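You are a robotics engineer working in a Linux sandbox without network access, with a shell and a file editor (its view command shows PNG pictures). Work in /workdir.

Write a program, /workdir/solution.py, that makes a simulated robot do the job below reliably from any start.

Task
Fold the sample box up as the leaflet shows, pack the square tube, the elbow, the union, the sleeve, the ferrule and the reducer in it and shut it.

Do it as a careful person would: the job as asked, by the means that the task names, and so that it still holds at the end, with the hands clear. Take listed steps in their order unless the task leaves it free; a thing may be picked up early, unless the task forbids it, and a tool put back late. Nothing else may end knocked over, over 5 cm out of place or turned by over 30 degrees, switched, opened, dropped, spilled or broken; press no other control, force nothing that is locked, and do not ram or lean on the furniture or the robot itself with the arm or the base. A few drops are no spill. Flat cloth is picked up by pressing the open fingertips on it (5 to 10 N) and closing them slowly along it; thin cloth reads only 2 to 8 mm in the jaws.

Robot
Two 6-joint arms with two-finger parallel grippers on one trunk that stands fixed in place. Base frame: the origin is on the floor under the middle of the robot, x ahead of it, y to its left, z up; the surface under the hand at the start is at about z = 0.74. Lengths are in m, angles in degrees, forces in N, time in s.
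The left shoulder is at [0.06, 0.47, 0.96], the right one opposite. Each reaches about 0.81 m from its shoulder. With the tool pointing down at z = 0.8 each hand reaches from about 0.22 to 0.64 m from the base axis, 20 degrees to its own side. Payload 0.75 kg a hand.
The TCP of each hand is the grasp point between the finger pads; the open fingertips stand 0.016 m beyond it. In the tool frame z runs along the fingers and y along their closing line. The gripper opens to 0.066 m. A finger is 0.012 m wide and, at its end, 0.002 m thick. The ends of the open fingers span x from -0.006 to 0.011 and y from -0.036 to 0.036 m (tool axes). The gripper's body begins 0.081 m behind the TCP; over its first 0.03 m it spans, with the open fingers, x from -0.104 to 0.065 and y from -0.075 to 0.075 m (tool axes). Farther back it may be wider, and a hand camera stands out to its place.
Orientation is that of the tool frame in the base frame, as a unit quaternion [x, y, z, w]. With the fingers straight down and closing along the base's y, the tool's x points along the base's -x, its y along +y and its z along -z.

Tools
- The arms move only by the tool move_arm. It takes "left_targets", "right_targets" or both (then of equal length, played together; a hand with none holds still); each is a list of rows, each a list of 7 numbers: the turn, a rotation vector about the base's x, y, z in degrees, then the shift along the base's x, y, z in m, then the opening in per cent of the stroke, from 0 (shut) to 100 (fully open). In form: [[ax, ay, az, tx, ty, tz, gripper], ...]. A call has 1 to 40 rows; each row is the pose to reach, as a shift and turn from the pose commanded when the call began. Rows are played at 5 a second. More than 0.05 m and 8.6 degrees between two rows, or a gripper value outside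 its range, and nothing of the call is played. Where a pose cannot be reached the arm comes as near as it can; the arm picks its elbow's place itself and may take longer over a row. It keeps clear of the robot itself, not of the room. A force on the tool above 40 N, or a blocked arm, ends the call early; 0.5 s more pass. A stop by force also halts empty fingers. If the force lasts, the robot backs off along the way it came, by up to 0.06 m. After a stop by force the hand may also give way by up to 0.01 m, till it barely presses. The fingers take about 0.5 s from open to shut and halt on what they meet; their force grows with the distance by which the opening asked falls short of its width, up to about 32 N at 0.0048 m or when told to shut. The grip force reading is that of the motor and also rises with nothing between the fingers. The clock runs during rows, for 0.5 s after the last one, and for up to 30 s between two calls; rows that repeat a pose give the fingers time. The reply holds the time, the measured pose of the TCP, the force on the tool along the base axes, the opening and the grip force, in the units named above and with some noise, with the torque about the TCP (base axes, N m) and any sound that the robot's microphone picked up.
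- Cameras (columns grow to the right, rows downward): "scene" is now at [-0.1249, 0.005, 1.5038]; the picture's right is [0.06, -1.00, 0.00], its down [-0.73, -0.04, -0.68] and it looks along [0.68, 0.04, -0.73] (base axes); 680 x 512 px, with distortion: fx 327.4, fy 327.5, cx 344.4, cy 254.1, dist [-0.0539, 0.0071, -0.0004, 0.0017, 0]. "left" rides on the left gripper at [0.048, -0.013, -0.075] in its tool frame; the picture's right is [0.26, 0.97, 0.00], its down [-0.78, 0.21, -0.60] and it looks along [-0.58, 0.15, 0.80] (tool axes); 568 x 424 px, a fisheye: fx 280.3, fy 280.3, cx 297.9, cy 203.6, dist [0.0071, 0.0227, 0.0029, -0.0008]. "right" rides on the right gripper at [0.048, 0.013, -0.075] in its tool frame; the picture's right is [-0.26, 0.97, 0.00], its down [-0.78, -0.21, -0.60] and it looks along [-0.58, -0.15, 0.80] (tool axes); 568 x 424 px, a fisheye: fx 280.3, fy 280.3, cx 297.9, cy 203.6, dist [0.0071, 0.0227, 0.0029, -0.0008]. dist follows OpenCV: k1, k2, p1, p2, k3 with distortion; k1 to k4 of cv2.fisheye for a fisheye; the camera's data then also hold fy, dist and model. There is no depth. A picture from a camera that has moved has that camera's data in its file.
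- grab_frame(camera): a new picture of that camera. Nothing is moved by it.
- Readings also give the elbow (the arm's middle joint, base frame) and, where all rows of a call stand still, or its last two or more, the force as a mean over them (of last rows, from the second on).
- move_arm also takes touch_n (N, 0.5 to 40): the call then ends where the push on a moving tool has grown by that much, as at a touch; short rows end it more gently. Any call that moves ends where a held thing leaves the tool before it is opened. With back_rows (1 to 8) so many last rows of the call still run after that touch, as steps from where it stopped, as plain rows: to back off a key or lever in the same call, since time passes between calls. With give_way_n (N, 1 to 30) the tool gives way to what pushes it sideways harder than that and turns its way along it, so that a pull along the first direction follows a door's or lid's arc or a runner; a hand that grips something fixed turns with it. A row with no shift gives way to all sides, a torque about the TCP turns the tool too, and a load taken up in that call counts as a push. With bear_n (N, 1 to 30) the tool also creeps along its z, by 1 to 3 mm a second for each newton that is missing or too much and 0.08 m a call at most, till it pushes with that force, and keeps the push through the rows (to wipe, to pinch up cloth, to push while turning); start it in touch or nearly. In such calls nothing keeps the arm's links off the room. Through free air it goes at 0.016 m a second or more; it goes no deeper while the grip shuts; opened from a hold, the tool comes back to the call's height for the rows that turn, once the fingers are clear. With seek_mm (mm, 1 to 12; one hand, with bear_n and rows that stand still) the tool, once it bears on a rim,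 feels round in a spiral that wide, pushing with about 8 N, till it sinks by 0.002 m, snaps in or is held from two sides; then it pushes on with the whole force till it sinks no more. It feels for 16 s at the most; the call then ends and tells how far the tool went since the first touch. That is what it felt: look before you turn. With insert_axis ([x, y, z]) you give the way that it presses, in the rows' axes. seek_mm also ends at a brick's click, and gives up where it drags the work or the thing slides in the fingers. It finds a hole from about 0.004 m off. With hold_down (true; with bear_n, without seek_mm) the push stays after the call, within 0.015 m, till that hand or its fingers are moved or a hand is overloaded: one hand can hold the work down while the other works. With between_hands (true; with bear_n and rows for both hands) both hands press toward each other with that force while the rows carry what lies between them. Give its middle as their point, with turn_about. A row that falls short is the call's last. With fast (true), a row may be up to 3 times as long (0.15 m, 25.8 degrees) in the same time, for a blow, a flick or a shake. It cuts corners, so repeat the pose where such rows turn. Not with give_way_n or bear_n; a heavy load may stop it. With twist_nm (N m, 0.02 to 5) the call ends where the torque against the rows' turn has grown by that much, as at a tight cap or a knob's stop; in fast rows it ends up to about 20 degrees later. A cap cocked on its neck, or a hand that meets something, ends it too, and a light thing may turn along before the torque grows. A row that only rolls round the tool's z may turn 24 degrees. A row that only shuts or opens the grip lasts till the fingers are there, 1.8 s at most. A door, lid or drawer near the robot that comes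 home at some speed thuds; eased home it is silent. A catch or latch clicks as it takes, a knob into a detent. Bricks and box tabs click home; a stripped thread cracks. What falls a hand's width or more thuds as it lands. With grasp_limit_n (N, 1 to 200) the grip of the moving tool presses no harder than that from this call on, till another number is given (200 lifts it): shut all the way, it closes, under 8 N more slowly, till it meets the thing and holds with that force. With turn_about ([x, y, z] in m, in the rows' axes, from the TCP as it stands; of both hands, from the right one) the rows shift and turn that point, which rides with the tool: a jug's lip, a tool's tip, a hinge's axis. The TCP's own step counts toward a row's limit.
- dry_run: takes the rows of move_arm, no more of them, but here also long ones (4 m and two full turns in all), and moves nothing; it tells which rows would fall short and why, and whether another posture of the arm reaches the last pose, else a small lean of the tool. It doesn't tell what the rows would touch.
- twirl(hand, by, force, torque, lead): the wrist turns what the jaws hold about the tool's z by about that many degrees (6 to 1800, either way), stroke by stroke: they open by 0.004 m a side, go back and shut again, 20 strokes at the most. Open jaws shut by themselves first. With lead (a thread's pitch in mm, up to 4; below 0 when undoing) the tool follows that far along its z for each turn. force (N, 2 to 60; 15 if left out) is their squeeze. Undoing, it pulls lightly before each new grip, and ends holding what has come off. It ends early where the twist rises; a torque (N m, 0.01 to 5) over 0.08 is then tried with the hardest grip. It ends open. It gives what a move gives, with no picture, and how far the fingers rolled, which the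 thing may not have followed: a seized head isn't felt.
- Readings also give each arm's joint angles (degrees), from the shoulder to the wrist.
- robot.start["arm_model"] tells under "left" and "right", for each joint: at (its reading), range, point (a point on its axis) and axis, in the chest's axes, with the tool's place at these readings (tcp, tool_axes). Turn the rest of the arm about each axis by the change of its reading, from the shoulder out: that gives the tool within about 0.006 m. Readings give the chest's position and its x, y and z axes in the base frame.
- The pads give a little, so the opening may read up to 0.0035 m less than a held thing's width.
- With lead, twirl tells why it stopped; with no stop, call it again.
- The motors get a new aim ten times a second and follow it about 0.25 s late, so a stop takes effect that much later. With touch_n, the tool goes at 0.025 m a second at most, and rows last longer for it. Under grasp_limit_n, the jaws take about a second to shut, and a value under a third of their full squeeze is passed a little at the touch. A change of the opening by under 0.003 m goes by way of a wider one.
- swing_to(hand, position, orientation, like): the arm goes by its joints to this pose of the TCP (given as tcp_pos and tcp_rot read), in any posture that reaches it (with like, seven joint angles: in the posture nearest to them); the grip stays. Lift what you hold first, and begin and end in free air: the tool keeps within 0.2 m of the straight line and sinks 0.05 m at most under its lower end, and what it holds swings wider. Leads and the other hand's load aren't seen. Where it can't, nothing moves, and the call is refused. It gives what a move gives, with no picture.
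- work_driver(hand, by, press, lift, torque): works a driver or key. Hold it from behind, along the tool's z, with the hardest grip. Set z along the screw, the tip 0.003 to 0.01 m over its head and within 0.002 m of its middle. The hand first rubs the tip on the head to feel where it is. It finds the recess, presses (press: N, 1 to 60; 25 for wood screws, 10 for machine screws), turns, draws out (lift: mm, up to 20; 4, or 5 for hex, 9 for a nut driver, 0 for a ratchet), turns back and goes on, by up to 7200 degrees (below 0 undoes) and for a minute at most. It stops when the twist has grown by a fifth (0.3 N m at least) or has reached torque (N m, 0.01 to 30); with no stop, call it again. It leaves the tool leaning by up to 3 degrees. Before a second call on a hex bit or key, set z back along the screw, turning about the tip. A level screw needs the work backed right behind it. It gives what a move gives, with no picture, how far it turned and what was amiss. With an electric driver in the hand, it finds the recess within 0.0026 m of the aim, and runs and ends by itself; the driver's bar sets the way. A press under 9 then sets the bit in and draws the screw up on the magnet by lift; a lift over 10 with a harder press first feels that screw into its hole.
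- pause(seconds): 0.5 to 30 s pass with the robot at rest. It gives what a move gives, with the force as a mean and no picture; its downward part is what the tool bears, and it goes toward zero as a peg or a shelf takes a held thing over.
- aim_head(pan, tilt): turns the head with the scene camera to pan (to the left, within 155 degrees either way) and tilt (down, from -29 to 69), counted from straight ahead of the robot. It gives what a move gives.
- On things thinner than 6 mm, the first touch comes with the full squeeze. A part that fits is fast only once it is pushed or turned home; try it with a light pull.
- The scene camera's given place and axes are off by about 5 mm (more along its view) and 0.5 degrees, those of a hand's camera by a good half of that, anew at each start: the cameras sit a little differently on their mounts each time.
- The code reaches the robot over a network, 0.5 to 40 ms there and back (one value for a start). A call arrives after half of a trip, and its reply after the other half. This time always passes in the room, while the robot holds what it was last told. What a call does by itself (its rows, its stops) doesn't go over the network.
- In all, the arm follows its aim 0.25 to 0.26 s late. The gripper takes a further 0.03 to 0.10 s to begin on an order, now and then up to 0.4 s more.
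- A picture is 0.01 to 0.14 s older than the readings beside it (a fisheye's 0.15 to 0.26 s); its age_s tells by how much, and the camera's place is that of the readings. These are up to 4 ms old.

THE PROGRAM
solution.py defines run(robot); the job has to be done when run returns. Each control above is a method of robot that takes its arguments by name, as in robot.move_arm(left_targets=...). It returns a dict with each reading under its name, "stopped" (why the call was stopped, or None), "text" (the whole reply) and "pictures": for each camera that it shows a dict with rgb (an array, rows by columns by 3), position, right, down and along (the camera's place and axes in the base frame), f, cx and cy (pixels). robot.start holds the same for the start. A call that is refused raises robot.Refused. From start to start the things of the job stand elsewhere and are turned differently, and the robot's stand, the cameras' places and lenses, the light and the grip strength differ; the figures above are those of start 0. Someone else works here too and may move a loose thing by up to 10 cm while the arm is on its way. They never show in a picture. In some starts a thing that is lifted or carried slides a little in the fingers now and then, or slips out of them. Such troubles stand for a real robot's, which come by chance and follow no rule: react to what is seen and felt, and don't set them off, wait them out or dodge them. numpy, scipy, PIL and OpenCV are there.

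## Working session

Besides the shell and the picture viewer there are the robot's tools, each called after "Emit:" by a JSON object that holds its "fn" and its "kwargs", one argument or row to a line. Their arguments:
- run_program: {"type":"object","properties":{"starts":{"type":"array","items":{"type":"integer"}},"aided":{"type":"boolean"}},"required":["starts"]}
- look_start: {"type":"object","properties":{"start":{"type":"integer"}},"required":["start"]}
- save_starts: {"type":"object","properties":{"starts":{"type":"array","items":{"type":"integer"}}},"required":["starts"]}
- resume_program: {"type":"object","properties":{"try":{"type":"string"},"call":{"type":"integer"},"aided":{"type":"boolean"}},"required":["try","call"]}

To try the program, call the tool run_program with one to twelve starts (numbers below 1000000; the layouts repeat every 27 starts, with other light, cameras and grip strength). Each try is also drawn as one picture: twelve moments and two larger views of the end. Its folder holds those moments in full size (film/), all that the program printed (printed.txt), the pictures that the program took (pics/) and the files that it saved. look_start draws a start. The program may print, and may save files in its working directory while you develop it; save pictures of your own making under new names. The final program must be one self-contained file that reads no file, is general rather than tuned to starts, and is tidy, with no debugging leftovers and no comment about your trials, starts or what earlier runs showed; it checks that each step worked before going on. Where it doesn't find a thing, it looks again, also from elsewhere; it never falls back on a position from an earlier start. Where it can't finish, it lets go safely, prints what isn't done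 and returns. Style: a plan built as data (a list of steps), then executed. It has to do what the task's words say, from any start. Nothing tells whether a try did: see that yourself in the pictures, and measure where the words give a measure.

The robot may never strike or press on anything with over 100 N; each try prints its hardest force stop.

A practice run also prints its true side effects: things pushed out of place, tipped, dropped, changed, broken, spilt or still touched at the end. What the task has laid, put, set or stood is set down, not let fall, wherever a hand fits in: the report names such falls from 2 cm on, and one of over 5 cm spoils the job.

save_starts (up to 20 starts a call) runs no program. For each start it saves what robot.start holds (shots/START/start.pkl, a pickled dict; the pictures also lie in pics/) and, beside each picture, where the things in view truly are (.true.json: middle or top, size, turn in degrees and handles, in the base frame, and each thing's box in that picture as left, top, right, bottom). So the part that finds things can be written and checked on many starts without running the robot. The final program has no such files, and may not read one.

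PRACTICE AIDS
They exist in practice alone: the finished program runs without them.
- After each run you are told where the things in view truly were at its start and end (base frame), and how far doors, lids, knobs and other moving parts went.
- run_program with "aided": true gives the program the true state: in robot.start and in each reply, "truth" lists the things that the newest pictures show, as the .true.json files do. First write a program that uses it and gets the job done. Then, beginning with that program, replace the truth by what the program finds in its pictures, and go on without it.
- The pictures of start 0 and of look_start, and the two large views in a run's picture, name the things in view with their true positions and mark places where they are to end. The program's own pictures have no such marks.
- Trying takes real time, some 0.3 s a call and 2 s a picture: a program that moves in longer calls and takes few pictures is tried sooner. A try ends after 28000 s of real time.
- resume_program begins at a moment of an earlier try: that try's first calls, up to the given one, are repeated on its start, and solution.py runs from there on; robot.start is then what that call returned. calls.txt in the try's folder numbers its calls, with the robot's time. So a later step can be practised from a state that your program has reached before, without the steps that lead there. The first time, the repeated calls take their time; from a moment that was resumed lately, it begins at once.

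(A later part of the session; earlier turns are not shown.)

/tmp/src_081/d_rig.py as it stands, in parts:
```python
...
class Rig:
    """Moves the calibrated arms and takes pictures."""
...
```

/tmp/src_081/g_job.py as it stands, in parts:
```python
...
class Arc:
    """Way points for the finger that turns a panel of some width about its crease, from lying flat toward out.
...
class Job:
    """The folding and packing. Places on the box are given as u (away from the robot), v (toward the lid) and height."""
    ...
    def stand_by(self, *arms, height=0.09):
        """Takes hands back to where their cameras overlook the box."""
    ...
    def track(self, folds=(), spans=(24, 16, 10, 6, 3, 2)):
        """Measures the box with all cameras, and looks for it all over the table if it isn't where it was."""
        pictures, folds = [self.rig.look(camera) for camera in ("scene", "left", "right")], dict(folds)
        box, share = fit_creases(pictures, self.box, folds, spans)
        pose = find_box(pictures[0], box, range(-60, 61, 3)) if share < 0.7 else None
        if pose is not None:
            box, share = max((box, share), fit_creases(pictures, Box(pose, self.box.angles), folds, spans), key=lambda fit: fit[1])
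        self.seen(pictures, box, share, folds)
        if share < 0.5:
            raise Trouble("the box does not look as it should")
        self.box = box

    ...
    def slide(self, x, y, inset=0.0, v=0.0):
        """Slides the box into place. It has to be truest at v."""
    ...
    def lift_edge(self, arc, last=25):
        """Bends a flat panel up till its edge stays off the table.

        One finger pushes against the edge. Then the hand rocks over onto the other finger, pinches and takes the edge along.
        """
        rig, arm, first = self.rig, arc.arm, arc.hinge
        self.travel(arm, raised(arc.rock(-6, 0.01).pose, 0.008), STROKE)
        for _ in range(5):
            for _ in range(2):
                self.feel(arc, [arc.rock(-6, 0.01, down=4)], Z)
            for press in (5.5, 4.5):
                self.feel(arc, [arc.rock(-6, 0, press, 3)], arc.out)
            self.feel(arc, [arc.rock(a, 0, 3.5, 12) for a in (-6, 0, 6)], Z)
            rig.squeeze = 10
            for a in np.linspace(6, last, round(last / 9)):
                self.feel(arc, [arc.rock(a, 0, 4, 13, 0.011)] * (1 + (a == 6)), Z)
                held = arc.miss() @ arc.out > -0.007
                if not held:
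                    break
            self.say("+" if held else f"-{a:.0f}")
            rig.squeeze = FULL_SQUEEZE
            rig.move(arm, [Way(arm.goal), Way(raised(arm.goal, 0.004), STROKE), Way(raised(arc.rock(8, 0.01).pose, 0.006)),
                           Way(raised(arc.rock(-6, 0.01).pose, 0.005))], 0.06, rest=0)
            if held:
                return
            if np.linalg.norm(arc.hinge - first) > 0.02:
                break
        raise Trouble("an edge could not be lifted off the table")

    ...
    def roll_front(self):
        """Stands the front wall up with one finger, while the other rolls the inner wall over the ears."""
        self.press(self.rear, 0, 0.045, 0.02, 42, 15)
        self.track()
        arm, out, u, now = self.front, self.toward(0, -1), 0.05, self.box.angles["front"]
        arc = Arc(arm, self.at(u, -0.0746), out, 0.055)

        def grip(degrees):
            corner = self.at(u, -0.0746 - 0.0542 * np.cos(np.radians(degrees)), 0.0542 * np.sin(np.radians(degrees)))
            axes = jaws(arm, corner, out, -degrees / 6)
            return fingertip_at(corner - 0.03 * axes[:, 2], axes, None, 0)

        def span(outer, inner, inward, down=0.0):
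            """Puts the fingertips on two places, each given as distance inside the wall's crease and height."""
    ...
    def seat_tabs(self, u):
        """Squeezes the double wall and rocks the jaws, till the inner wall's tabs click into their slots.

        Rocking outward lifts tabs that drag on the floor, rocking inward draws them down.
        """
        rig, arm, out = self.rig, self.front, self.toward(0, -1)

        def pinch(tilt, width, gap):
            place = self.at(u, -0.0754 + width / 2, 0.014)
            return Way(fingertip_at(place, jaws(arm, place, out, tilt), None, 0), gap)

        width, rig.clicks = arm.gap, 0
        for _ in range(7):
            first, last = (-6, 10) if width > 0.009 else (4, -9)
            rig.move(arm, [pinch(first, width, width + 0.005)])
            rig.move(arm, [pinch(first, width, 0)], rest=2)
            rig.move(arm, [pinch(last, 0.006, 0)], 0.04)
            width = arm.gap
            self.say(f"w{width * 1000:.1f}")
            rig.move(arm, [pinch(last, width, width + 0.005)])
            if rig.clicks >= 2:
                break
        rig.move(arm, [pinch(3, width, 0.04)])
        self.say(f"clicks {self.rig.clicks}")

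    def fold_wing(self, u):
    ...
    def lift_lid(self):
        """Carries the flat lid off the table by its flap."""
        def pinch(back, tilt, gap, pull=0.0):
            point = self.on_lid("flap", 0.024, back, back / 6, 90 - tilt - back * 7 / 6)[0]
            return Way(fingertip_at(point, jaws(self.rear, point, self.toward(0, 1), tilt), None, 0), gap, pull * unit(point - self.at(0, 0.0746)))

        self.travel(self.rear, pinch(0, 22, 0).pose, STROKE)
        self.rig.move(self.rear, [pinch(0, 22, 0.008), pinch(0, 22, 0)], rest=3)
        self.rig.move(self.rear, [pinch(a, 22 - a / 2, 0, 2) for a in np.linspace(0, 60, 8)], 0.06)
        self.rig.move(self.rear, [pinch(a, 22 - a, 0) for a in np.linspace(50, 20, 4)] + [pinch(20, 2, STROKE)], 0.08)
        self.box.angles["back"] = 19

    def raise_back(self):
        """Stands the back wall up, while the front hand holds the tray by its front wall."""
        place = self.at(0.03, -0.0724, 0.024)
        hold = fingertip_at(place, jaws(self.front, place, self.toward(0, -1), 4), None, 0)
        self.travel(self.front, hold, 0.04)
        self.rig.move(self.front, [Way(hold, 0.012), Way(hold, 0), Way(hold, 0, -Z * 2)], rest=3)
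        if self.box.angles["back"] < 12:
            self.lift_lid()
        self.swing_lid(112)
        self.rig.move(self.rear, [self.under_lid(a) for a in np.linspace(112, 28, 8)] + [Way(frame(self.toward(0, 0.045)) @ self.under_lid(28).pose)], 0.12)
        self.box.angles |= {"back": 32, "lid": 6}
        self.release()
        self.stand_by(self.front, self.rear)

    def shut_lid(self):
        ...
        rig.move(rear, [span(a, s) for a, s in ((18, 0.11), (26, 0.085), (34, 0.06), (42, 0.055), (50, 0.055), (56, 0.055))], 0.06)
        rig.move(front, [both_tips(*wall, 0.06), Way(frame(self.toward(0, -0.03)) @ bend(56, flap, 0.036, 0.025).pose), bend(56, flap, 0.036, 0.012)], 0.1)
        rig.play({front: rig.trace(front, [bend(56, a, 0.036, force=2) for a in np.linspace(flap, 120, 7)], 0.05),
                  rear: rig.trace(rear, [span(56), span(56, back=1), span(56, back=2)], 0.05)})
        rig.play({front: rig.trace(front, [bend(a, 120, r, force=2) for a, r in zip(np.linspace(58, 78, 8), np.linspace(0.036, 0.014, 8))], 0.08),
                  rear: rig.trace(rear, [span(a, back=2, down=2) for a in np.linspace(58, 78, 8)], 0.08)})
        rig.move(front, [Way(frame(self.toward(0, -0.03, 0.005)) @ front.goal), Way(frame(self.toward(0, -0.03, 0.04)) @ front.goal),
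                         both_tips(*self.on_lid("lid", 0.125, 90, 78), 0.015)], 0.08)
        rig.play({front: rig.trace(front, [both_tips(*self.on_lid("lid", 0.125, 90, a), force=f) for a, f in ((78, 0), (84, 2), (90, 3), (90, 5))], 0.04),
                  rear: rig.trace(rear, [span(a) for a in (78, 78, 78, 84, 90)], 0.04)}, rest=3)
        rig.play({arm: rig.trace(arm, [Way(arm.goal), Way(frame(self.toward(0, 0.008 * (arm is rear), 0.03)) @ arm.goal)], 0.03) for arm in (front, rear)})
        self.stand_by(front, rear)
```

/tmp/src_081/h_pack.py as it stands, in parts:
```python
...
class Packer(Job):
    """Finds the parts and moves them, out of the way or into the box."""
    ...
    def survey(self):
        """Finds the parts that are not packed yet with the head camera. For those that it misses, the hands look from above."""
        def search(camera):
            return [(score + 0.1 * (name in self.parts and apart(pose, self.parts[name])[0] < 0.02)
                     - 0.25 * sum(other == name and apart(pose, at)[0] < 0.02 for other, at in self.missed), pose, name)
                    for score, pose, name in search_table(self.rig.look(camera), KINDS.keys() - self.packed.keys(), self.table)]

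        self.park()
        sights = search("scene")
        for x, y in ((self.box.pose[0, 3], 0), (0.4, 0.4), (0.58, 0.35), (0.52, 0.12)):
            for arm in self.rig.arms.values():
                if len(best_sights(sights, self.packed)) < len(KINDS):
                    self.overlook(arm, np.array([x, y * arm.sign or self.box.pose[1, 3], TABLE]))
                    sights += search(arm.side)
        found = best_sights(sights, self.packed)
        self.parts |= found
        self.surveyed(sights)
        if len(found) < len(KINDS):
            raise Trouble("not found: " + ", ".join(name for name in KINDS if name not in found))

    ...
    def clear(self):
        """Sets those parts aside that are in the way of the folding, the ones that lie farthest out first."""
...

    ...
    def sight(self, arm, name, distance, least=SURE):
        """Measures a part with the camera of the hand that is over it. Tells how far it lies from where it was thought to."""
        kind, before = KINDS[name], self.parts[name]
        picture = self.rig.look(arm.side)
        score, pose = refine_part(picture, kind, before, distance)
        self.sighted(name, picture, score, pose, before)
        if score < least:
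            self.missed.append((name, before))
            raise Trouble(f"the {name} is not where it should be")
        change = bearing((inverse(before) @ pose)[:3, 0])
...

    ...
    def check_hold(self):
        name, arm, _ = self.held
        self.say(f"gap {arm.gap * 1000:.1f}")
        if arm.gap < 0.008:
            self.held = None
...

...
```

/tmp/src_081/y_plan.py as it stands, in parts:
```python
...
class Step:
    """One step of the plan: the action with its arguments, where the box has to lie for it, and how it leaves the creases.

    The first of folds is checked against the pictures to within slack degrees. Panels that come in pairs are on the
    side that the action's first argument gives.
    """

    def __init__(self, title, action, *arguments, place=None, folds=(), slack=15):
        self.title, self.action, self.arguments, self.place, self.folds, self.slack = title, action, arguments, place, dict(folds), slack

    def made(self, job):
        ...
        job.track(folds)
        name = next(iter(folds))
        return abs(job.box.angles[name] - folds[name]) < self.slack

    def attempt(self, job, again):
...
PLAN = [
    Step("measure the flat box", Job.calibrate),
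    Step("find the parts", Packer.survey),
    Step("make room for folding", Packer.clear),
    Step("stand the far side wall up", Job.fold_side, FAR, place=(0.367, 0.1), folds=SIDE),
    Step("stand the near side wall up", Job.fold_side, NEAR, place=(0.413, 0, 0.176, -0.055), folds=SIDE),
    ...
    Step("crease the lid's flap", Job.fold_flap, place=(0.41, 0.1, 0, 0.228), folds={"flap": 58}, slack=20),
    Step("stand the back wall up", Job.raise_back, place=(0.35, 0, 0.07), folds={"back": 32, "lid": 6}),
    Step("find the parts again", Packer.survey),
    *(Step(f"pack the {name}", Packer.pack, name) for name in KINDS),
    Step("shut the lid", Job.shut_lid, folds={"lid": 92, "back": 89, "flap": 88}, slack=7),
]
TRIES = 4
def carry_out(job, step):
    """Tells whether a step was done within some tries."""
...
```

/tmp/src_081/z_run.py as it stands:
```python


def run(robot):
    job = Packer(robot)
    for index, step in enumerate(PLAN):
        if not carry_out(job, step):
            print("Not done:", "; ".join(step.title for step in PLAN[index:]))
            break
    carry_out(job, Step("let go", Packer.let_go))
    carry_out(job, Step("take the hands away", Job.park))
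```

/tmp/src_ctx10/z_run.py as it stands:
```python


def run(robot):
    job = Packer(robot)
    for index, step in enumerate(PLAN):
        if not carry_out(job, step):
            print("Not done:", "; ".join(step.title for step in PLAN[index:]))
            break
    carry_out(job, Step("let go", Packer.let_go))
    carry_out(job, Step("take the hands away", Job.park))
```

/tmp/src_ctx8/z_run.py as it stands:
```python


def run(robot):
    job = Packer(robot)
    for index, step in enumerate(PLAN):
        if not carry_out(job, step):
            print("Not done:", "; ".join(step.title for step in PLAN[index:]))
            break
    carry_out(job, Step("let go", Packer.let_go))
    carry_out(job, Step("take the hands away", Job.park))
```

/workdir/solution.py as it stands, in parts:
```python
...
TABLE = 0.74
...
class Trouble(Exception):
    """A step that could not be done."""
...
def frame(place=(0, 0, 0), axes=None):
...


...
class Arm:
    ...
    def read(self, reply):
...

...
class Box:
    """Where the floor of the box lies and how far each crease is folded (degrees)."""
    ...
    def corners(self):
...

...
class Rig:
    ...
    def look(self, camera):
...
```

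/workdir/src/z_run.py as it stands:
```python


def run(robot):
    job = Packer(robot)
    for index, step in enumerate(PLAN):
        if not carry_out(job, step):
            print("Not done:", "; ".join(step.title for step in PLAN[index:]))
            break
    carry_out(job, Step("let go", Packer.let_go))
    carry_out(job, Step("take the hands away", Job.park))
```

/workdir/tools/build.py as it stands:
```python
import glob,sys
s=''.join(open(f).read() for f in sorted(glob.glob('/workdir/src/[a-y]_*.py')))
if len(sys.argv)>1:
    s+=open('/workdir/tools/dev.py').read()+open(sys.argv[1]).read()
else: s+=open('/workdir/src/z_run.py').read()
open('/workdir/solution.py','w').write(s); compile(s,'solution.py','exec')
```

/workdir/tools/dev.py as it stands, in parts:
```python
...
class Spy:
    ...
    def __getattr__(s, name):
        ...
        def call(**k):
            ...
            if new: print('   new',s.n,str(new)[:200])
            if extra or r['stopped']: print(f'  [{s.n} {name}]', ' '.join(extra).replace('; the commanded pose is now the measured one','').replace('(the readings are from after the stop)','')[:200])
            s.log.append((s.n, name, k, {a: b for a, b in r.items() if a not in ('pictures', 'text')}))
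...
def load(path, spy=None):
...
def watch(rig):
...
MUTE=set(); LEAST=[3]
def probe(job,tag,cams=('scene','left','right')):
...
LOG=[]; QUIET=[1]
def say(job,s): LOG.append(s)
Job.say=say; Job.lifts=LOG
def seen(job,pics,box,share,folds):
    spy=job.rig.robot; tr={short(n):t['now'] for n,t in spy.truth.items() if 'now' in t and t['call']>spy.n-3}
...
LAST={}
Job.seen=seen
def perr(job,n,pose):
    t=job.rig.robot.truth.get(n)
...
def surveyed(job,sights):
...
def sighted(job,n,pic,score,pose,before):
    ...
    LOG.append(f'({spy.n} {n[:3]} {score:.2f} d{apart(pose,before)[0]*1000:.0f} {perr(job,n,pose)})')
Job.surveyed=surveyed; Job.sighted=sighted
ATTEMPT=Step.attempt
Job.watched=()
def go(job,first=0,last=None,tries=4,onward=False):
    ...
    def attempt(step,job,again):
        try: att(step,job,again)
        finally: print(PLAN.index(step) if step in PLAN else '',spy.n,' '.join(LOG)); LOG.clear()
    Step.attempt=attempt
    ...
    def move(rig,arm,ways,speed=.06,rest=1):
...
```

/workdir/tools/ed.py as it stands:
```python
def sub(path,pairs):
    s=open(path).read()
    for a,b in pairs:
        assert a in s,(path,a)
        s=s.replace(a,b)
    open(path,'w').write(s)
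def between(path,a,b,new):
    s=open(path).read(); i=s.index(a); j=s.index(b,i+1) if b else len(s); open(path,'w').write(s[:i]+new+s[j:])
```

```bash
cd /workdir; cat runs/081_start0/printed.txt | cut -c1-260; cat src/c_box.py | sed -n 1,110p
```

```text
0 27 
1 29 <29 squ 0.74 e7 elb 1.05 e11 uni 1.08 e7 sle 1.06 e3 fer 1.06 e4 red 1.56 e5>
2 65 (31 red 1.47 d2 e3) gap 40.8 gap 40.8 (38 red 1.50 d1 e3) (40 uni 1.56 d2 e6) gap 31.8 gap 31.8 (47 uni 1.51 d4 e5) (49 elb 1.50 d3 e9) gap 22.2 gap 22.2 (56 elb 1.47 d1 e8) (58 sle 1.15 d2 e4) gap 31.9 gap 31.9 (65 sle 1.26 d1 e3)
3 124 [71 0.88] [77 0.85] [83 0.86] [89 0.85] [95 0.88] -25 + [124 0.92 moved 11 5 Rside 82 Rfe -22 Rbe -22]
4 165 [130 0.89 Rfe -20/-18] [136 0.89] -25 + [165 0.93 Lside 83 Lfe -28/-27 Lbe -30/-30]
5 182 [171 0.88] [182 0.90 Rfe 91]
6 192 [192 0.90 Lfe 89/90]
7 202 [202 0.87 Rbe 94]
8 212 [212 0.86 Lbe 91/91]
9 236 [225 0.87 front 16/16] [236 0.87 front 9/8 top 51/58]
10 246 [246 0.87 top 79/85]
  [266 move_arm] stopped in row 3 (right hand): the force on the tool passed its limit at 40 N 
11 266 [251 0.82 Rside 80/80 Rfe 90/90 Rbe 94/93 Lside 84/83]
roll the front wall over the ears: stopped in row 3 (right hand): the force on the tool passed its limit at 40 N (the readings are from after the stop); the commanded pose is now the measured one
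  [289 move_arm] stopped in row 3 (right hand): the held thing left the tool
  [299 move_arm] heard: click, click
11 305 [274 0.84 front 50/50 top 64/86 inner 34/10] [279 0.79] w8.3 w6.8 clicks 2 [305 0.90 front 88/90 top 76/88 inner 99/91]
12 358 [311 0.79 Rside 90/89] -25 -16 -16 + [358 0.90 moved 7 7 Rwing 93/92]
13 392 [364 0.79] [370 0.80] + [392 0.89 Lwing 92/92]
14 411 + [411 0.88 flap 55/56]
15 439 [417 0.80] [423 0.78] [439 0.84 back 28 lid 3/2]
16 441 <441 squ 0.83 e7 elb 1.08 e13 uni 1.28 e9 sle 1.24 e4 fer 1.17 e4 red 1.63 e4>
17 450 (443 squ 1.02 d4 e4) gap 19.0 gap 18.9 (450 squ 1.05 d2 e7)
18 460 (452 elb 1.43 d5 e8) gap 22.7 gap 22.7 (460 elb 1.20 d4 e4)
19 469 (462 uni 1.47 d4 e5) gap 32.5 gap 32.4 (469 uni 0.76 d2 e9)
20 481 (471 sle 1.22 d2 e2) gap 31.8 gap 31.8 (481 sle 0.78 d2 e6)
21 490 (483 fer 1.16 d0 e4) gap 24.5 gap 24.5 (490 fer 0.74 d2 e7)
22 499 (492 red 1.50 d1 e3) gap 40.6 gap 40.4 (499 red 0.86 d3 e6)
23 514 [514 0.85 back 94/88 lid 85/93 flap 88/86]
shut the lid: the fold is not as it should be
23 533 [518 0.87 back 95/88 lid 84/93 flap 84/86] [533 0.84 back 95/88 lid 84/94 flap 87/85]
shut the lid: the fold is not as it should be
23 552 [537 0.85 back 95/88 lid 85/94 flap 87] [552 0.84 back 95/88 lid 84/95 flap 87]
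shut the lid: the fold is not as it should be
NOT DONE shut the lid


# ---------------------------------------------------------------- the box

def mirrored(half):
    return half + [(-x, y) for x, y in reversed(half)]


def blank_panels():
    """Each panel of the flat blank: its parent, a point on its crease, the way it extends from there, its outline.

    The blank's frame has its origin in the middle of the floor, y toward the lid and z up.
    """
    panels = {
        "floor": (None, (0, 0), Y, mirrored([(0.101, -0.0746), (0.101, 0.0746)])),
        "front": ("floor", (0, -0.0746), -Y, mirrored([(0.1015, -0.1288), (0.1015, -0.0746)])),
        "top": ("front", (0, -0.1288), -Y, mirrored([(0.099, -0.1333), (0.099, -0.1288)])),
        "inner": ("top", (0, -0.1333), -Y, mirrored([(0.096, -0.185), (0.099, -0.1333)])),
        "back": ("floor", (0, 0.0746), Y, mirrored([(0.101, 0.0746), (0.101, 0.1285)])),
        "lid": ("back", (0, 0.1285), Y, mirrored([(0.0975, 0.1285), (0.0975, 0.2705)])),
        "flap": ("lid", (0, 0.2705), Y, mirrored([(0.093, 0.2705), (0.0805, 0.317)])),
    }
    side = [(0.101, -0.0722), (0.1553, -0.0722), (0.1553, 0.0722), (0.101, 0.0722)]
    front_ear = [(0.1033, -0.1305), (0.1445, -0.1305), (0.1535, -0.111), (0.1535, -0.0722), (0.1033, -0.0722)]
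    back_ear = [(0.1033, 0.0722), (0.1535, 0.0722), (0.1535, 0.112), (0.1435, 0.1315), (0.1033, 0.1315)]
    wing = [(0.0975, 0.1345), (0.105, 0.1362), (0.113, 0.141), (0.129, 0.1585), (0.144, 0.186), (0.144, 0.2495),
            (0.0975, 0.266)]
    for sign, mark in ((1, "+"), (-1, "-")):
        for name, parent, pivot, way, outline in (
                ("side", "floor", (0.101, 0), X, side),
                ("front ear", "side" + mark, (0.128, -0.0722), -Y, front_ear),
                ("back ear", "side" + mark, (0.128, 0.0722), Y, back_ear),
                ("wing", "lid", (0.0975, 0.2), X, wing)):
            panels[name + mark] = (parent, (sign * pivot[0], pivot[1]), way * [sign, 1, 1],
                                   [(sign * x, y) for x, y in outline[::sign]])
    return {name: (parent, np.array([*pivot, 0.0]), way, np.array([(x, y, 0.0) for x, y in outline]))
            for name, (parent, pivot, way, outline) in panels.items()}


PANELS = blank_panels()
NAMES = list(PANELS)


def carried_by(name):
    """The panel and all that hang on it."""
    return [name] + [further for other in NAMES if PANELS[other][0] == name for further in carried_by(other)]


def edge_samples(step=0.005):
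    """Points along the cut edges and creases: panel, place, outward normal and the panel beyond a crease (or -1)."""
    rows = []
    for index, (name, (parent, pivot, way, outline)) in enumerate(PANELS.items()):
        for first, second in zip(outline, np.roll(outline, -1, 0)):
            length = np.linalg.norm(second - first)
            normal = np.cross(unit(second - first), Z)
            count = int(length / step) if length > 0.007 else 0
            for share in (np.arange(count) + 0.5) / max(count, 1):
                place = first + share * (second - first)
                if any(PANELS[child][0] == name and abs((place - PANELS[child][1]) @ PANELS[child][2]) < 1e-4
                       for child in NAMES):
                    continue
                crease = parent is not None and abs((place - pivot) @ way) < 1e-4
                rows.append((index, place, normal, NAMES.index(parent) if crease else -1))
    return [np.array(column) for column in zip(*rows)]


EDGES = edge_samples()


class Box:
    """Where the floor of the box lies and how far each crease is folded (degrees)."""

    def __init__(self, pose, angles=None):
        self.pose = pose
        self.angles = dict.fromkeys(NAMES[1:], 0.0) | (angles or {})

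    def changed(self, angles):
        return Box(self.pose, self.angles | angles)

    def frames(self):
        """For each panel, the motion that takes its flat outline to where it is."""
        frames = {"floor": self.pose}
        for name, (parent, pivot, way, _) in PANELS.items():
            if parent:
                frames[name] = frames[parent] @ turn(np.cross(way, Z), self.angles[name], pivot)
        return frames

    def corners(self):
        return {name: apply(pose, PANELS[name][3]) for name, pose in self.frames().items()}

    def surface(self):
        """Points all over those panels that stand off the table."""
        shares = np.linspace(0, 1, 7)[:, None]
        points = np.vstack([first + shares * (second - first) for corners in self.corners().values()
                            for first, second in combinations(corners[::1 + len(corners) // 7], 2)])
        return points[points[:, 2] >= min(TABLE + 0.01, points[:, 2].max())]

    def cast(self, origin, rays):
        """For each ray, the first panel that it meets (-1 for none) and how far away."""
        nearest, which = np.full(len(rays), np.inf), np.full(len(rays), -1)
        for index, (name, pose) in enumerate(self.frames().items()):
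            start, ways = apply(inverse(pose), origin), rays @ pose[:3, :3]
            reach = -start[2] / np.where(np.abs(ways[:, 2]) < 1e-9, 1e-9, ways[:, 2])
            outline = PANELS[name][3][:, :2]
            sides = np.roll(outline, -1, 0) - outline
            inward = np.column_stack([-sides[:, 1], sides[:, 0]])
            spots = start[:2] + ways[:, :2] * reach[:, None]
            hit = (spots @ inward.T >= (outline * inward).sum(1)).all(1) & (reach > 0) & (reach < nearest)
            nearest[hit], which[hit] = reach[hit], index
        return which, nearest
```

```bash
cd /workdir; cat > exp/r.py <<'E'
def run(robot):
    spy=Spy(robot); job=load('/workdir/runs/081_start7/s14_400.pkl',spy); watch(job.rig)
    job.track(); job.probe('start')
    MUTE.update('Rbe Lbe Rfe Lfe Rside Lside front top inner Lwing Rwing'.split())
    job.slide(0.35,0,0.07)
    play=Rig.play
    def p(rig,*a,**k):
        play(rig,*a,**k); job.probe('m',('scene',))
    Rig.play=p
    job.raise_back()
    Rig.play=play
    job.track({'back':32,'lid':6}); print(LOG)
E
python3 tools/build.py exp/r.py
```

```text
(no output)
```

Emit:
{"fn": "resume_program", "kwargs": {
  "try": "081_start7",
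  "call": 400,
  "aided": true
}}

```text
start 7: the program ran to its end; ended at 852 s after 48 calls; force stops 0; side effects: none; picture: runs/082_start7/film.png
truly, at the start (base frame, m): sample box middle [0.442, 0.01, 0.741], turned 180.0 degrees; square tube middle [0.298, 0.448, 0.75], turned -30.0 degrees; sample box inside top [0.442, 0.009, 0.742], turned 180.0 degrees; elbow middle [0.475, 0.386, 0.752], turned -103.0 degrees; union middle [0.596, 0.264, 0.755], turned 92.0 degrees; sleeve middle [0.518, -0.3, 0.752], turned 121.0 degrees; ferrule middle [0.389, -0.353, 0.751], turned -144.0 degrees; reducer middle [0.466, -0.507, 0.755], turned -48.0 degrees; sample box lid middle [0.441, -0.19, 0.741], turned to 0.0 degrees (shut 90.0, open 0.0); sample box right lid wing middle [0.323, -0.193, 0.741], turned to -0.0 degrees (shut 90.0, open 0.0); sample box back wall middle [0.442, -0.092, 0.741], turned to -0.0 degrees (shut 90.0, open 0.0); sample box right back ear middle [0.314, -0.091, 0.741], turned to -0.0 degrees (shut 90.0, open 0.0); sample box lid flap middle [0.441, -0.284, 0.741], turned to -0.0 degrees (shut 90.0, open 0.0); sample box right front ear middle [0.315, 0.112, 0.741], turned to -0.0 degrees (shut 90.0, open 0.0); sample box left lid wing middle [0.56, -0.194, 0.741], turned to 0.0 degrees (shut 90.0, open 0.0); sample box right side middle [0.314, 0.01, 0.741], turned to -0.0 degrees (shut 90.0, open 0.0)
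truly, at the end (base frame, m): sample box middle [0.353, 0.003, 0.741], turned -179.0 degrees; square tube middle [0.298, 0.448, 0.75], turned -30.0 degrees; sample box inside top [0.353, 0.002, 0.742], turned -179.0 degrees; elbow middle [0.475, 0.386, 0.752], turned -103.0 degrees; union middle [0.579, 0.354, 0.755], turned 1.0 degrees; sleeve middle [0.527, -0.386, 0.75], turned 104.0 degrees; ferrule middle [0.388, -0.387, 0.751], turned -161.0 degrees; reducer middle [0.466, -0.507, 0.755], turned -48.0 degrees; sample box right lid wing middle [0.261, -0.202, 0.762], turned to 92.2 degrees (shut 90.0, open 0.0); sample box wall top middle [0.352, 0.076, 0.795], turned to 97.2 degrees (shut 90.0, open 0.0); sample box right front ear middle [0.28, 0.074, 0.768], turned to 89.6 degrees (shut 90.0, open 0.0); sample box lid middle [0.357, -0.197, 0.741], turned to 0.1 degrees (shut 90.0, open 0.0); sample box front wall middle [0.352, 0.078, 0.768], turned to 89.5 degrees (shut 90.0, open 0.0); sample box inner wall middle [0.352, 0.073, 0.768], turned to 83.2 degrees (shut 90.0, open 0.0); sample box right back ear middle [0.283, -0.071, 0.768], turned to 89.0 degrees (shut 90.0, open 0.0); sample box lid flap middle [0.359, -0.29, 0.741], turned to 0.7 degrees (shut 90.0, open 0.0)
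truly, parts that move: sample box lid turns from 90 (shut) to 0 (open) degrees: 0 at the start, -0.7 to 0.3 on the way, 0.1 at the end; sample box right lid wing turns from 90 (shut) to 0 (open) degrees: -0 at the start, -0 to 172 on the way, 92.2 at the end; sample box back wall turns from 90 (shut) to 0 (open) degrees: -0 at the start, -0.4 to 1.4 on the way, -0.1 at the end; sample box right back ear turns from 90 (shut) to 0 (open) degrees: -0 at the start, -53.7 to 172 on the way, 89 at the end; sample box lid flap turns from 90 (shut) to 0 (open) degrees: -0 at the start, -0 to 0.9 on the way, 0.7 at the end; sample box right front ear turns from 90 (shut) to 0 (open) degrees: -0 at the start, -53.8 to 172 on the way, 89.6 at the end; sample box left lid wing turns from 90 (shut) to 0 (open) degrees: 0 at the start, 0 to 6 on the way, 1.3 at the end; sample box right side turns from 90 (shut) to 0 (open) degrees: -0 at the start, -0 to 158.3 on the way, 89.9 at the end
408 ~start 398 121 -176.0 t0 top 97 Rfe 90 front 90 inner 82 Rwing 92 Rside 90 l d[0, 1, 1] F[9, -6, 0] g66 r d[0, -1, 0] F[10, 8, -3] g66
423 ~m 353 2 -179.0 t0  l d[-1, 0, 1] F[0, -1, 4] g40 r d[1, 1, 3] F[4, 4, -4] g66
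425 ~m 353 3 -179.0 t2  l d[-1, 0, 0] F[-4, 5, 7] g6 r d[1, 1, 3] F[4, 4, -4] g66
427 ~m 353 3 -179.0 t3  l d[-1, 1, 0] F[-3, 3, 7] g6 r d[1, 0, 1] F[0, 0, 5] g66
429 ~m 353 3 -179.0 t3  l d[-1, 1, 0] F[-3, 3, 8] g6 r d[1, -1, -1] F[-1, -1, 2] g0
431 ~m 353 3 -179.0 t3  l d[-1, 1, 0] F[-3, 2, 8] g6 r d[1, -1, 2] F[-9, -12, -4] g0
433 ~m 353 3 -179.0 t3  l d[-1, 1, 0] F[-2, 2, 8] g6 r d[0, -1, 0] F[11, 7, -2] g66
435 ~m 353 3 -179.0 t3  l d[-1, 1, 0] F[-2, 1, 8] g6 r d[-1, -1, 0] F[-7, 0, 6] g0
437 ~m 353 3 -179.0 t3  l d[-1, 1, 0] F[-1, 2, 8] g6 r d[0, -1, 0] F[-7, -9, 2] g0
439 ~m 353 3 -179.0 t3  l d[-1, 1, 0] F[-1, 1, 8] g6 r d[1, -1, -1] F[9, 3, -8] g0
441 ~m 353 3 -179.0 t0  l d[1, -1, 0] F[1, -2, -6] g26 r d[1, -1, -1] F[8, 4, -8] g0
443 ~m 353 3 -179.0 t0  l d[1, -1, 1] F[2, -2, -4] g26 r d[0, -1, -1] F[5, 2, -7] g25
445 ~m 353 3 -179.0 t0  l d[1, -1, 0] F[8, -9, -2] g65 r d[1, -2, -1] F[0, 0, 4] g66
['[405 0.70 front 89/90 top 76/97 inner 111/82 flap 47/1 Rside 91/90 Rfe 91/90 Rwing 91/92]', '[414 0.67 lid -9/0 flap 39/1]', '[420 0.69 lid -10/0 flap 34/1]', '[448 0.72 back 1 lid -7/0 flap 31/1 Rbe 88/89]']
```

```bash
cd /workdir; cat > /tmp/e.py <<'E'
exec(open('/workdir/tools/ed.py').read())
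sub('src/g_job.py',[
("        self.seen(pictures, box, share, folds)\n",""),
("""            self.say("+" if held else f"-{a:.0f}")\n""",""),
("""            self.say(f"w{width * 1000:.1f}")\n""",""),
("""        self.say(f"clicks {self.rig.clicks}")\n""",""),
("""        width, rig.clicks = arm.gap, 0
        for _ in range(7):
            first, last""","""        width = arm.gap
        for _ in range(7):
            if rig.clicks >= 2:
                break
            first, last"""),
("""            rig.move(arm, [pinch(last, width, width + 0.005)])
            if rig.clicks >= 2:
                break
""","""            rig.move(arm, [pinch(last, width, width + 0.005)])
"""),
("""        self.track()
        arm, out, u, now""","""        self.track()
        self.rig.clicks = 0
        arm, out, u, now"""),
("""        self.box.angles["back"] = 19
""","""        self.box.angles |= {"back": 35, "lid": 0}
        self.stand_by(self.rear)
        self.box.angles["back"] = 0
        self.track({"back": 19, "lid": 0})

    def lid_is_up(self):
        \"\"\"Tells whether there is room for a finger under the lid's end.\"\"\"
        return self.box.corners()["flap"][0, 2] > TABLE + 0.035
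"""),
("""        if self.box.angles["back"] < 12:
            self.lift_lid()
""","""        if not self.lid_is_up():
            self.lift_lid()
        if not self.lid_is_up():
            raise Trouble("the lid stays on the table")
"""),
("(90, 3), (90, 5))], 0.04)","(90, 3), (90, 3.5))], 0.04)"),
])
sub('src/h_pack.py',[
("        self.surveyed(sights)\n",""),
("""        picture = self.rig.look(arm.side)
        score, pose = refine_part(picture, kind, before, distance)
        self.sighted(name, picture, score, pose, before)
""","""        score, pose = refine_part(self.rig.look(arm.side), kind, before, distance)
"""),
("""        self.say(f"gap {arm.gap * 1000:.1f}")\n""",""),
])
sub('src/y_plan.py',[
("""    The first of folds is checked against the pictures to within slack degrees. Panels that come in pairs are on the
    side that the action's first argument gives.
""","""    The sum of the first few folds (checked tells how many) has to show in the pictures to within slack degrees. Panels
    that come in pairs are on the side that the action's first argument gives.
"""),
("""folds=(), slack=15):
        self.title, self.action, self.arguments, self.place, self.folds, self.slack = title, action, arguments, place, dict(folds), slack
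""","""folds=(), checked=1, slack=15):
        self.title, self.action, self.arguments, self.place = title, action, arguments, place
        self.folds, self.checked, self.slack = dict(folds), checked, slack
"""),
("""        name = next(iter(folds))
        return abs(job.box.angles[name] - folds[name]) < self.slack
""","""        return abs(sum(job.box.angles[name] - folds[name] for name in list(folds)[:self.checked])) < self.slack
"""),
("""folds={"back": 32, "lid": 6}),""","""folds={"back": 30, "lid": 4}, checked=2),"""),
("""folds={"lid": 92, "back": 89, "flap": 88}, slack=7)""","""folds={"back": 90, "lid": 90, "flap": 88}, checked=2, slack=6)"""),
])
sub('tools/dev.py',[
("Job.say=say; Job.lifts=LOG\n","KEEP={}\n"),
("Job.seen=seen\n","""FIT=fit_creases
def fit_creases(pics,box,folds,spans):
    r=FIT(pics,box,folds,spans); KEEP.setdefault('fits',[]).append((pics,)+tuple(r)); return r
TRACK=Job.track
def track(job,folds=(),spans=(24,16,10,6,3,2)):
    KEEP['fits']=[]; old=job.box
    try: TRACK(job,folds,spans)
    finally:
        if KEEP['fits']:
            new=job.box; job.box=old; pics,box,share=max(KEEP['fits'],key=lambda f:f[2])
            seen(job,pics,box,share,dict(folds)); job.box=new
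            if len(KEEP['fits'])>1: LOG.append('SEARCH')
Job.track=track
ROCK=Arc.rock
def rock(arc,degrees,*a,**k):
    if degrees==8: LOG.append('L')
    return ROCK(arc,degrees,*a,**k)
Arc.rock=rock
SEAT=Job.seat_tabs
def seat(job,u):
    n=job.rig.robot.n; SEAT(job,u); LOG.append(f'rocks {(job.rig.robot.n-n)//4} clicks {job.rig.clicks}')
Job.seat_tabs=seat
"""),
("Job.surveyed=surveyed; Job.sighted=sighted\n","""BEST=best_sights
def best_sights(sights,packed):
    KEEP['sights']=sights; return BEST(sights,packed)
SURVEY=Packer.survey
def survey(job):
    try: SURVEY(job)
    finally:
        if 'sights' in KEEP: surveyed(job,KEEP['sights'])
Packer.survey=survey
for step in PLAN:
    if step.action is SURVEY: step.action=survey
REFINE=refine_part
def refine_part(pic,kind,before,*a,**k):
    r=REFINE(pic,kind,before,*a,**k); KEEP['part']=(pic,)+tuple(r)+(before,); return r
SIGHT=Packer.sight
def sight(job,arm,name,*a):
    try: return SIGHT(job,arm,name,*a)
    finally: sighted(job,name,*KEEP['part'])
Packer.sight=sight
HOLD=Packer.check_hold
def check_hold(job):
    LOG.append(f'g{job.held[1].gap*1000:.0f}'); HOLD(job)
Packer.check_hold=check_hold
"""),
])
E
python3 /tmp/e.py; grep -n "self.say\|self.seen\|self.probe\|sighted\|surveyed" src/*.py; python3 tools/build.py exp/full.py; python3 - <<'E'
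import sys; sys.path.insert(0,'/workdir')
import solution as s, numpy as np
b=s.Box(s.frame((0.4,0,0.7408)),{'back':12,'flap':55}); print(b.corners()['flap'].round(3).tolist())
E
cat src/f_parts.py; cat src/z_run.py
```

```text
[[0.493, 0.266, 0.782], [0.481, 0.284, 0.824], [0.32, 0.284, 0.824], [0.307, 0.266, 0.782]]


# ---------------------------------------------------------------- the parts

def ring(centre, axis, radius, corners=24, phase=0.0):
    """The corners of a regular polygon round an axis that is level or upright."""
    first = X if abs(axis[2]) > 0.9 else np.cross(Z, axis)
    angles = np.radians(phase + np.arange(corners) * 360 / corners)[:, None]
    return np.add(centre, radius * (first * np.cos(angles) + np.cross(axis, first) * np.sin(angles)))


def turned(*profile):
    """The rings of an upright round part, from pairs of height and radius."""
    return [ring(Z * height, Z, radius) for height, radius in profile]


def bent_pipe(bend, socket):
    stations = [(-45, -socket), (-45, -socket / 2), *((angle, 0) for angle in range(-45, 46, 15)), (45, socket / 2), (45, socket)]
    return [ring(bend * (Y + heading(angle - 90)) + heading(angle) * more + Z * 0.012, heading(angle), 0.0115, 16)
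            for angle, more in stations]


class Grip:
    """A place to grip a part, with y along the jaws' closing line: how far the hand may lean there, by which angles
    the closing jaws may turn the part, and what speaks against it."""

    def __init__(self, x=0.0, y=0.0, yaw=0.0, lean=45, skews=(0,), cost=0.0):
        self.pose, self.lean, self.skews, self.cost = frame((x, y, 0)) @ turn(Z, yaw), lean, skews, cost


SKEWS = (0, -15, 15, -30, 30)
# The elbow is best taken by a straight end: in its bend a finger can get wedged.
ELBOW_GRIPS = ([Grip(0.024 * end, 0.013, 90 - 45 * end + yaw, lean) for end in (-1, 1) for yaw, lean in ((180, 45), (0, 15))]
               + [Grip(yaw=yaw, skews=SKEWS, cost=25) for yaw in (0, 180)])


class Kind:
    """A kind of part. Its frame lies on the table under its middle.

    rings are cross sections that span its shape; after a turn by period it looks the same (0 if it is round).
    The jaws meet its width with the fingertips at height. Each colour of its palette is given like PLAIN's.
    It shows the colour of its mark on each of the marked sets of rings.
    """

    def __init__(self, rings, period, width, height, palette, mark=None, marked=(), grips=None):
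        self.rings, self.period, self.width, self.height, self.palette = rings, period, width, height, palette
        self.points, self.mark, self.marked = np.vstack(rings), mark or palette[0], marked
        self.grips = grips or [Grip(skews=SKEWS if period else (0,))]

    def pieces(self, pose):
        """The part as convex pieces, each given by its corners."""
        return [apply(pose, np.vstack(pair)) for pair in zip(self.rings, self.rings[1:])]

    def opening(self, spare):
        return min(self.width + spare, STROKE)

    def yaws(self, step):
        return np.arange(0, self.period or 1, step)


def square(x):
    return ring((x, 0, 0.01), X, 0.0141, 4, 45)


# Colours against the table's: log red/green, log green/blue, log brightness, and how far each may stray.
PLAIN = [((0, 0, -0.08), (0.05, 0.06, 0.22)), ((0.18, 0.23, -0.15), (0.05, 0.06, 0.4))]
SURE = 0.62
BORE = ((0.03, 0.05, -2.3), (0.2, 0.25, 0.8))
KINDS = {
    "square tube": Kind([square(x) for x in np.linspace(-0.04, 0.04, 17)], 180, 0.02, 0.005,
                        [((0.85, 0.05, -0.7), (0.38, 0.14, 0.7)), ((0, -0.03, 0.25), (0.06, 0.06, 0.3)), ((0, -0.04, -0.6), (0.06, 0.06, 0.35))],
                        None, [np.vstack([square(x), square(x * 0.88)]) for x in (-0.04, 0.04)]),
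    "elbow": Kind(bent_pipe(0.027, 0.017), 360, 0.024, 0.004, [((0.5, 0.38, -0.55), (0.14, 0.14, 0.6))], grips=ELBOW_GRIPS),
    "union": Kind([ring((x, 0, 0.015), X, *((0.0173, 6) if abs(x) < 0.0075 else (0.0105, 16)))
                   for x in (-0.022, -0.015, -0.008, -0.007, 0, 0.007, 0.008, 0.015, 0.022)], 180, 0.034, 0.006,
                  [((0.02, 0.21, -0.5), (0.05, 0.08, 0.6)), ((0, 0.05, 0.45), (0.05, 0.08, 0.2))]),
    "sleeve": Kind(turned((0, 0.0165), (0.01, 0.0165), (0.02, 0.0165)), 0, 0.033, 0.005,
                   [((0.18, 0.45, -0.75), (0.07, 0.15, 0.4)), ((0.1, 0.25, -1.8), (0.1, 0.15, 0.6))]),
    "ferrule": Kind(turned((0, 0.0252), (0.003, 0.0252), (0.0075, 0.0127), (0.0215, 0.0127)), 0, 0.0254, 0.01,
                    [((0, -0.03, -0.6), (0.05, 0.06, 0.3))], BORE, turned((0.0215, 0.008))),
    "reducer": Kind(turned((0, 0.0212), (0.006, 0.0212), (0.015, 0.0173), (0.024, 0.0134), (0.03, 0.0134)), 0, 0.042, 0.002,
                    [((0, -0.03, -1.4), (0.06, 0.09, 0.3)), ((0, 0, -2.3), (0.15, 0.2, 0.7))]),
}


def find_table(picture):
    """The corners of the table's top as far as the arms work on it: the near right one and the far left one."""
    def edge(first, way, length, beside, otherwise):
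        steps = np.arange(0, length, 0.004)
        places = np.array([*first, TABLE]) + steps[:, None] * way + np.linspace(-1, 1, 61)[:, None, None] * beside
        light = picture.sample(picture.light, picture.project(places))
        drops = np.flatnonzero(np.median(light[:, :-2] - light[:, 2:], 0) > 0.12)
        return np.abs(first @ way[:2] + steps[drops[0] + 1]) if len(drops) else otherwise

    return np.array([(edge((0.36, 0), -X, 0.16, 0.5 * Y, 0.22), -edge((0.45, -0.45), -Y, 0.33, 0.12 * X, 0.6)),
                     (0.8, edge((0.45, 0.45), Y, 0.33, 0.12 * X, 0.6))])


class TopView:
    """A square of a picture laid out as seen from above, with its colours taken against those of the table."""

    def __init__(self, picture, centre, half, cell, height=0.01):
        self.eye, self.cell, self.level = picture.pose[:3, 3], cell, TABLE + height
        steps = np.arange(-int(half / cell), int(half / cell) + 1) * cell
        self.places = np.stack(np.broadcast_arrays(centre[0] + steps[:, None], centre[1] + steps, self.level), -1)
        pixels = picture.project(self.places)
        self.colours = np.stack([picture.sample(layer, pixels) for layer in picture.colours], -1).astype(np.float32)
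        light, shown = self.colours[..., 2], picture.sample(picture.hidden, pixels, 1.0) < 0.5
        ground = np.where(shown, light, np.median(light[shown]) if shown.any() else 0).astype(np.float32)
        light -= cv2.resize(median_filter(cv2.resize(ground, None, fx=cell / 0.01, fy=cell / 0.01), 13), light.shape)
        self.edges = edge_field(self.colours * np.float32([2, 2, 1]), 0.05)

    def likeness(self, palette):
        return np.max([np.exp(-0.5 * (((self.colours - colour) / stray) ** 2).sum(-1)) for colour, stray in palette], 0)

    def template(self, kind, pose):
        """The part's area less its surroundings, its marks and the edges that it shows."""
        reach = int(0.058 / self.cell)

        def shadow(pieces):
            mask = np.zeros((2 * reach + 1,) * 2, np.uint8)
            for piece in pieces:
                sight = piece - self.eye
                spots = (self.eye + sight * ((self.level - self.eye[2]) / sight[:, 2:]) - pose[:3, 3]) / self.cell + reach
                cv2.fillConvexPoly(mask, cv2.convexHull(np.round(spots[:, 1::-1] * 16).astype(np.int32)), 1, shift=4)
            return gaussian_filter(mask.astype(np.float32), 0.8)

        area = shadow(kind.pieces(pose))
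        rim = gaussian_filter(area, 0.005 / self.cell) * (1 - area)
        marks = shadow([apply(pose, piece) for piece in kind.marked]) if kind.marked else area
        edges = edge_field(area[..., None], 0.3) + (0 if kind.period else edge_field(shadow([apply(pose, kind.rings[-1])])[..., None], 0.3))
        return np.dstack([0.8 * area / area.sum() - 0.6 * rim / rim.sum(), 0.4 * (len(kind.marked) or 1) * (marks / marks.sum() - rim / rim.sum()),
                          0.6 * edges / np.linalg.norm(edges, axis=2).sum()])

    def match(self, kind, yaws, allowed):
        """The score and pose of the best fit of a part, among these turns and the allowed places."""
        image = np.dstack([self.likeness(kind.palette) - self.likeness(PLAIN), self.likeness([kind.mark]), self.edges]).astype(np.float32)
        middle, best = self.places[len(image) // 2, len(image) // 2] * (1, 1, 0) + Z * TABLE, (-np.inf, None)
        for yaw in yaws:
            template = self.template(kind, frame(middle) @ turn(Z, yaw)).astype(np.float32)
            scores = cv2.matchTemplate(cv2.copyMakeBorder(image, *[len(template) // 2] * 4, cv2.BORDER_REPLICATE), template, cv2.TM_CCORR)
            scores = np.where(allowed, scores, -9)
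            spot = np.unravel_index(scores.argmax(), scores.shape)
            if scores[spot] > best[0]:
                best = (scores[spot], frame([*self.places[spot][:2], TABLE]) @ turn(Z, yaw))
        return best

    def within(self, place, distance):
        return np.linalg.norm(self.places[..., :2] - place[:2], axis=2) < distance


def edge_field(image, soft):
    """Strength (up to 1) and doubled direction of the edges in an image of several layers."""
    down, right = np.gradient(image, axis=(0, 1))
    return np.stack([(down * down - right * right).sum(-1), 2 * (down * right).sum(-1)], -1) / (
        (down * down + right * right).sum(-1, keepdims=True) + soft ** 2)


def refine_part(picture, kind, pose, distance):
    """Fits a part closely within some distance of a pose. Gives the score and the pose."""
    fine = 0.0008 if picture.fisheye else 0.0015
    for cell, span, yaws in ((0.002, distance, kind.yaws(15)), (fine, 0.008, np.linspace(-12, 12, 9) if kind.period else [0])):
        view = TopView(picture, pose[:3, 3], span + 0.07, cell)
        score, pose = view.match(kind, np.add(yaws, bearing(pose[:3, 0])), view.within(pose[:3, 3], span))
    return score, pose


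def search_table(picture, names, table):
    """Looks for parts all over the table. Gives what it sees as score, pose and name."""
    sights = []
    for view in (TopView(picture, (0.5, y), 0.4, 0.003) for y in (-0.36, 0.36)):
        for name in names:
            allowed = ((view.places[..., :2] > table[0] + 0.008) & (view.places[..., :2] < table[1] - 0.008)).all(2)
            for _ in range(2):
                score, pose = view.match(KINDS[name], KINDS[name].yaws(30), allowed)
                allowed = allowed & ~view.within(pose[:3, 3], 0.04)
                if score > 0.25:
                    sights.append((*refine_part(picture, KINDS[name], pose, 0.012), name))
    return sights


def best_sights(sights, known=()):
    """The pose of each part that was seen for sure, no two of them in one place."""
    found = dict(known)
    for score, pose, name in sorted(sights, key=lambda sight: -sight[0]):
        if score > SURE and name not in found and all(apart(pose, other)[0] > 0.028 for other in found.values()):
            found[name] = pose
    return found


class Ground:
    """For a few levels over the table, maps of the distance to the nearest thing that is higher than that."""

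    LEVELS, CELL, LOW = np.array([0.003, 0.01, 0.018, 0.026, 0.034]), 0.002, np.array([0.0, -0.8])

    def __init__(self, pieces):
        heights = np.zeros((500, 800), np.float32)
        for piece in sorted(pieces, key=lambda piece: piece[:, 2].max()):
            outline = cv2.convexHull(np.round((piece[:, :2] - self.LOW)[:, ::-1] / self.CELL * 16).astype(np.int32))
            cv2.fillConvexPoly(heights, outline, float(piece[:, 2].max() - TABLE), shift=4)
        self.maps = np.array([cv2.distanceTransform(np.uint8(heights <= level), cv2.DIST_L2, 5) for level in self.LEVELS])

    def room(self, points):
        """How far each set of points keeps from all that stands here. Points above the box's walls are free."""
        cells = np.clip(np.round((points[..., :2] - self.LOW) / self.CELL).astype(int), 0, np.array(self.maps.shape[1:]) - 1)
        height = points[..., 2] - TABLE
        level = np.maximum(np.searchsorted(self.LEVELS, height - 0.002) - 1, 0)
        return np.where(height < 0.058, self.maps[level, cells[..., 0], cells[..., 1]] * self.CELL, 1).min(-1)


def run(robot):
    job = Packer(robot)
    for index, step in enumerate(PLAN):
        if not carry_out(job, step):
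            print("Not done:", "; ".join(step.title for step in PLAN[index:]))
            break
    carry_out(job, Step("let go", Packer.let_go))
    carry_out(job, Step("take the hands away", Job.park))
```

```bash
cd /workdir; cat > exp/full.py <<'E'
def run(robot):
    spy=Spy(robot); job=Packer(spy); watch(job.rig)
    MUTE.update('l r Rbe Lbe Rfe Lfe Rside Lside'.split())
    go(job,tries=TRIES)
    carry_out(job, Step("let go", Packer.let_go))
    carry_out(job, Step("take the hands away", Job.park))
E
python3 - <<'E'
exec(open('/workdir/tools/ed.py').read())
sub('/workdir/tools/dev.py',[("""        finally: print(PLAN.index(step) if step in PLAN else '',spy.n,' '.join(LOG)); LOG.clear()""",
"""        finally: print(PLAN.index(step) if step in PLAN else '',spy.n,' '.join(LOG),file=open('log.txt','a')); LOG.clear()"""),
("""            if extra or r['stopped']: print(f'  [{s.n} {name}]', ' '.join(extra).replace('; the commanded pose is now the measured one','').replace('(the readings are from after the stop)','')[:200])""",
"""            if extra or r['stopped']: print(f'  [{s.n} {name}]', ' '.join(extra).replace('; the commanded pose is now the measured one','').replace('(the readings are from after the stop)','')[:200],file=open('log.txt','a'))"""),
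])
E
python3 tools/build.py exp/full.py; cp -r src /tmp/src_083
```

```text
(no output)
```

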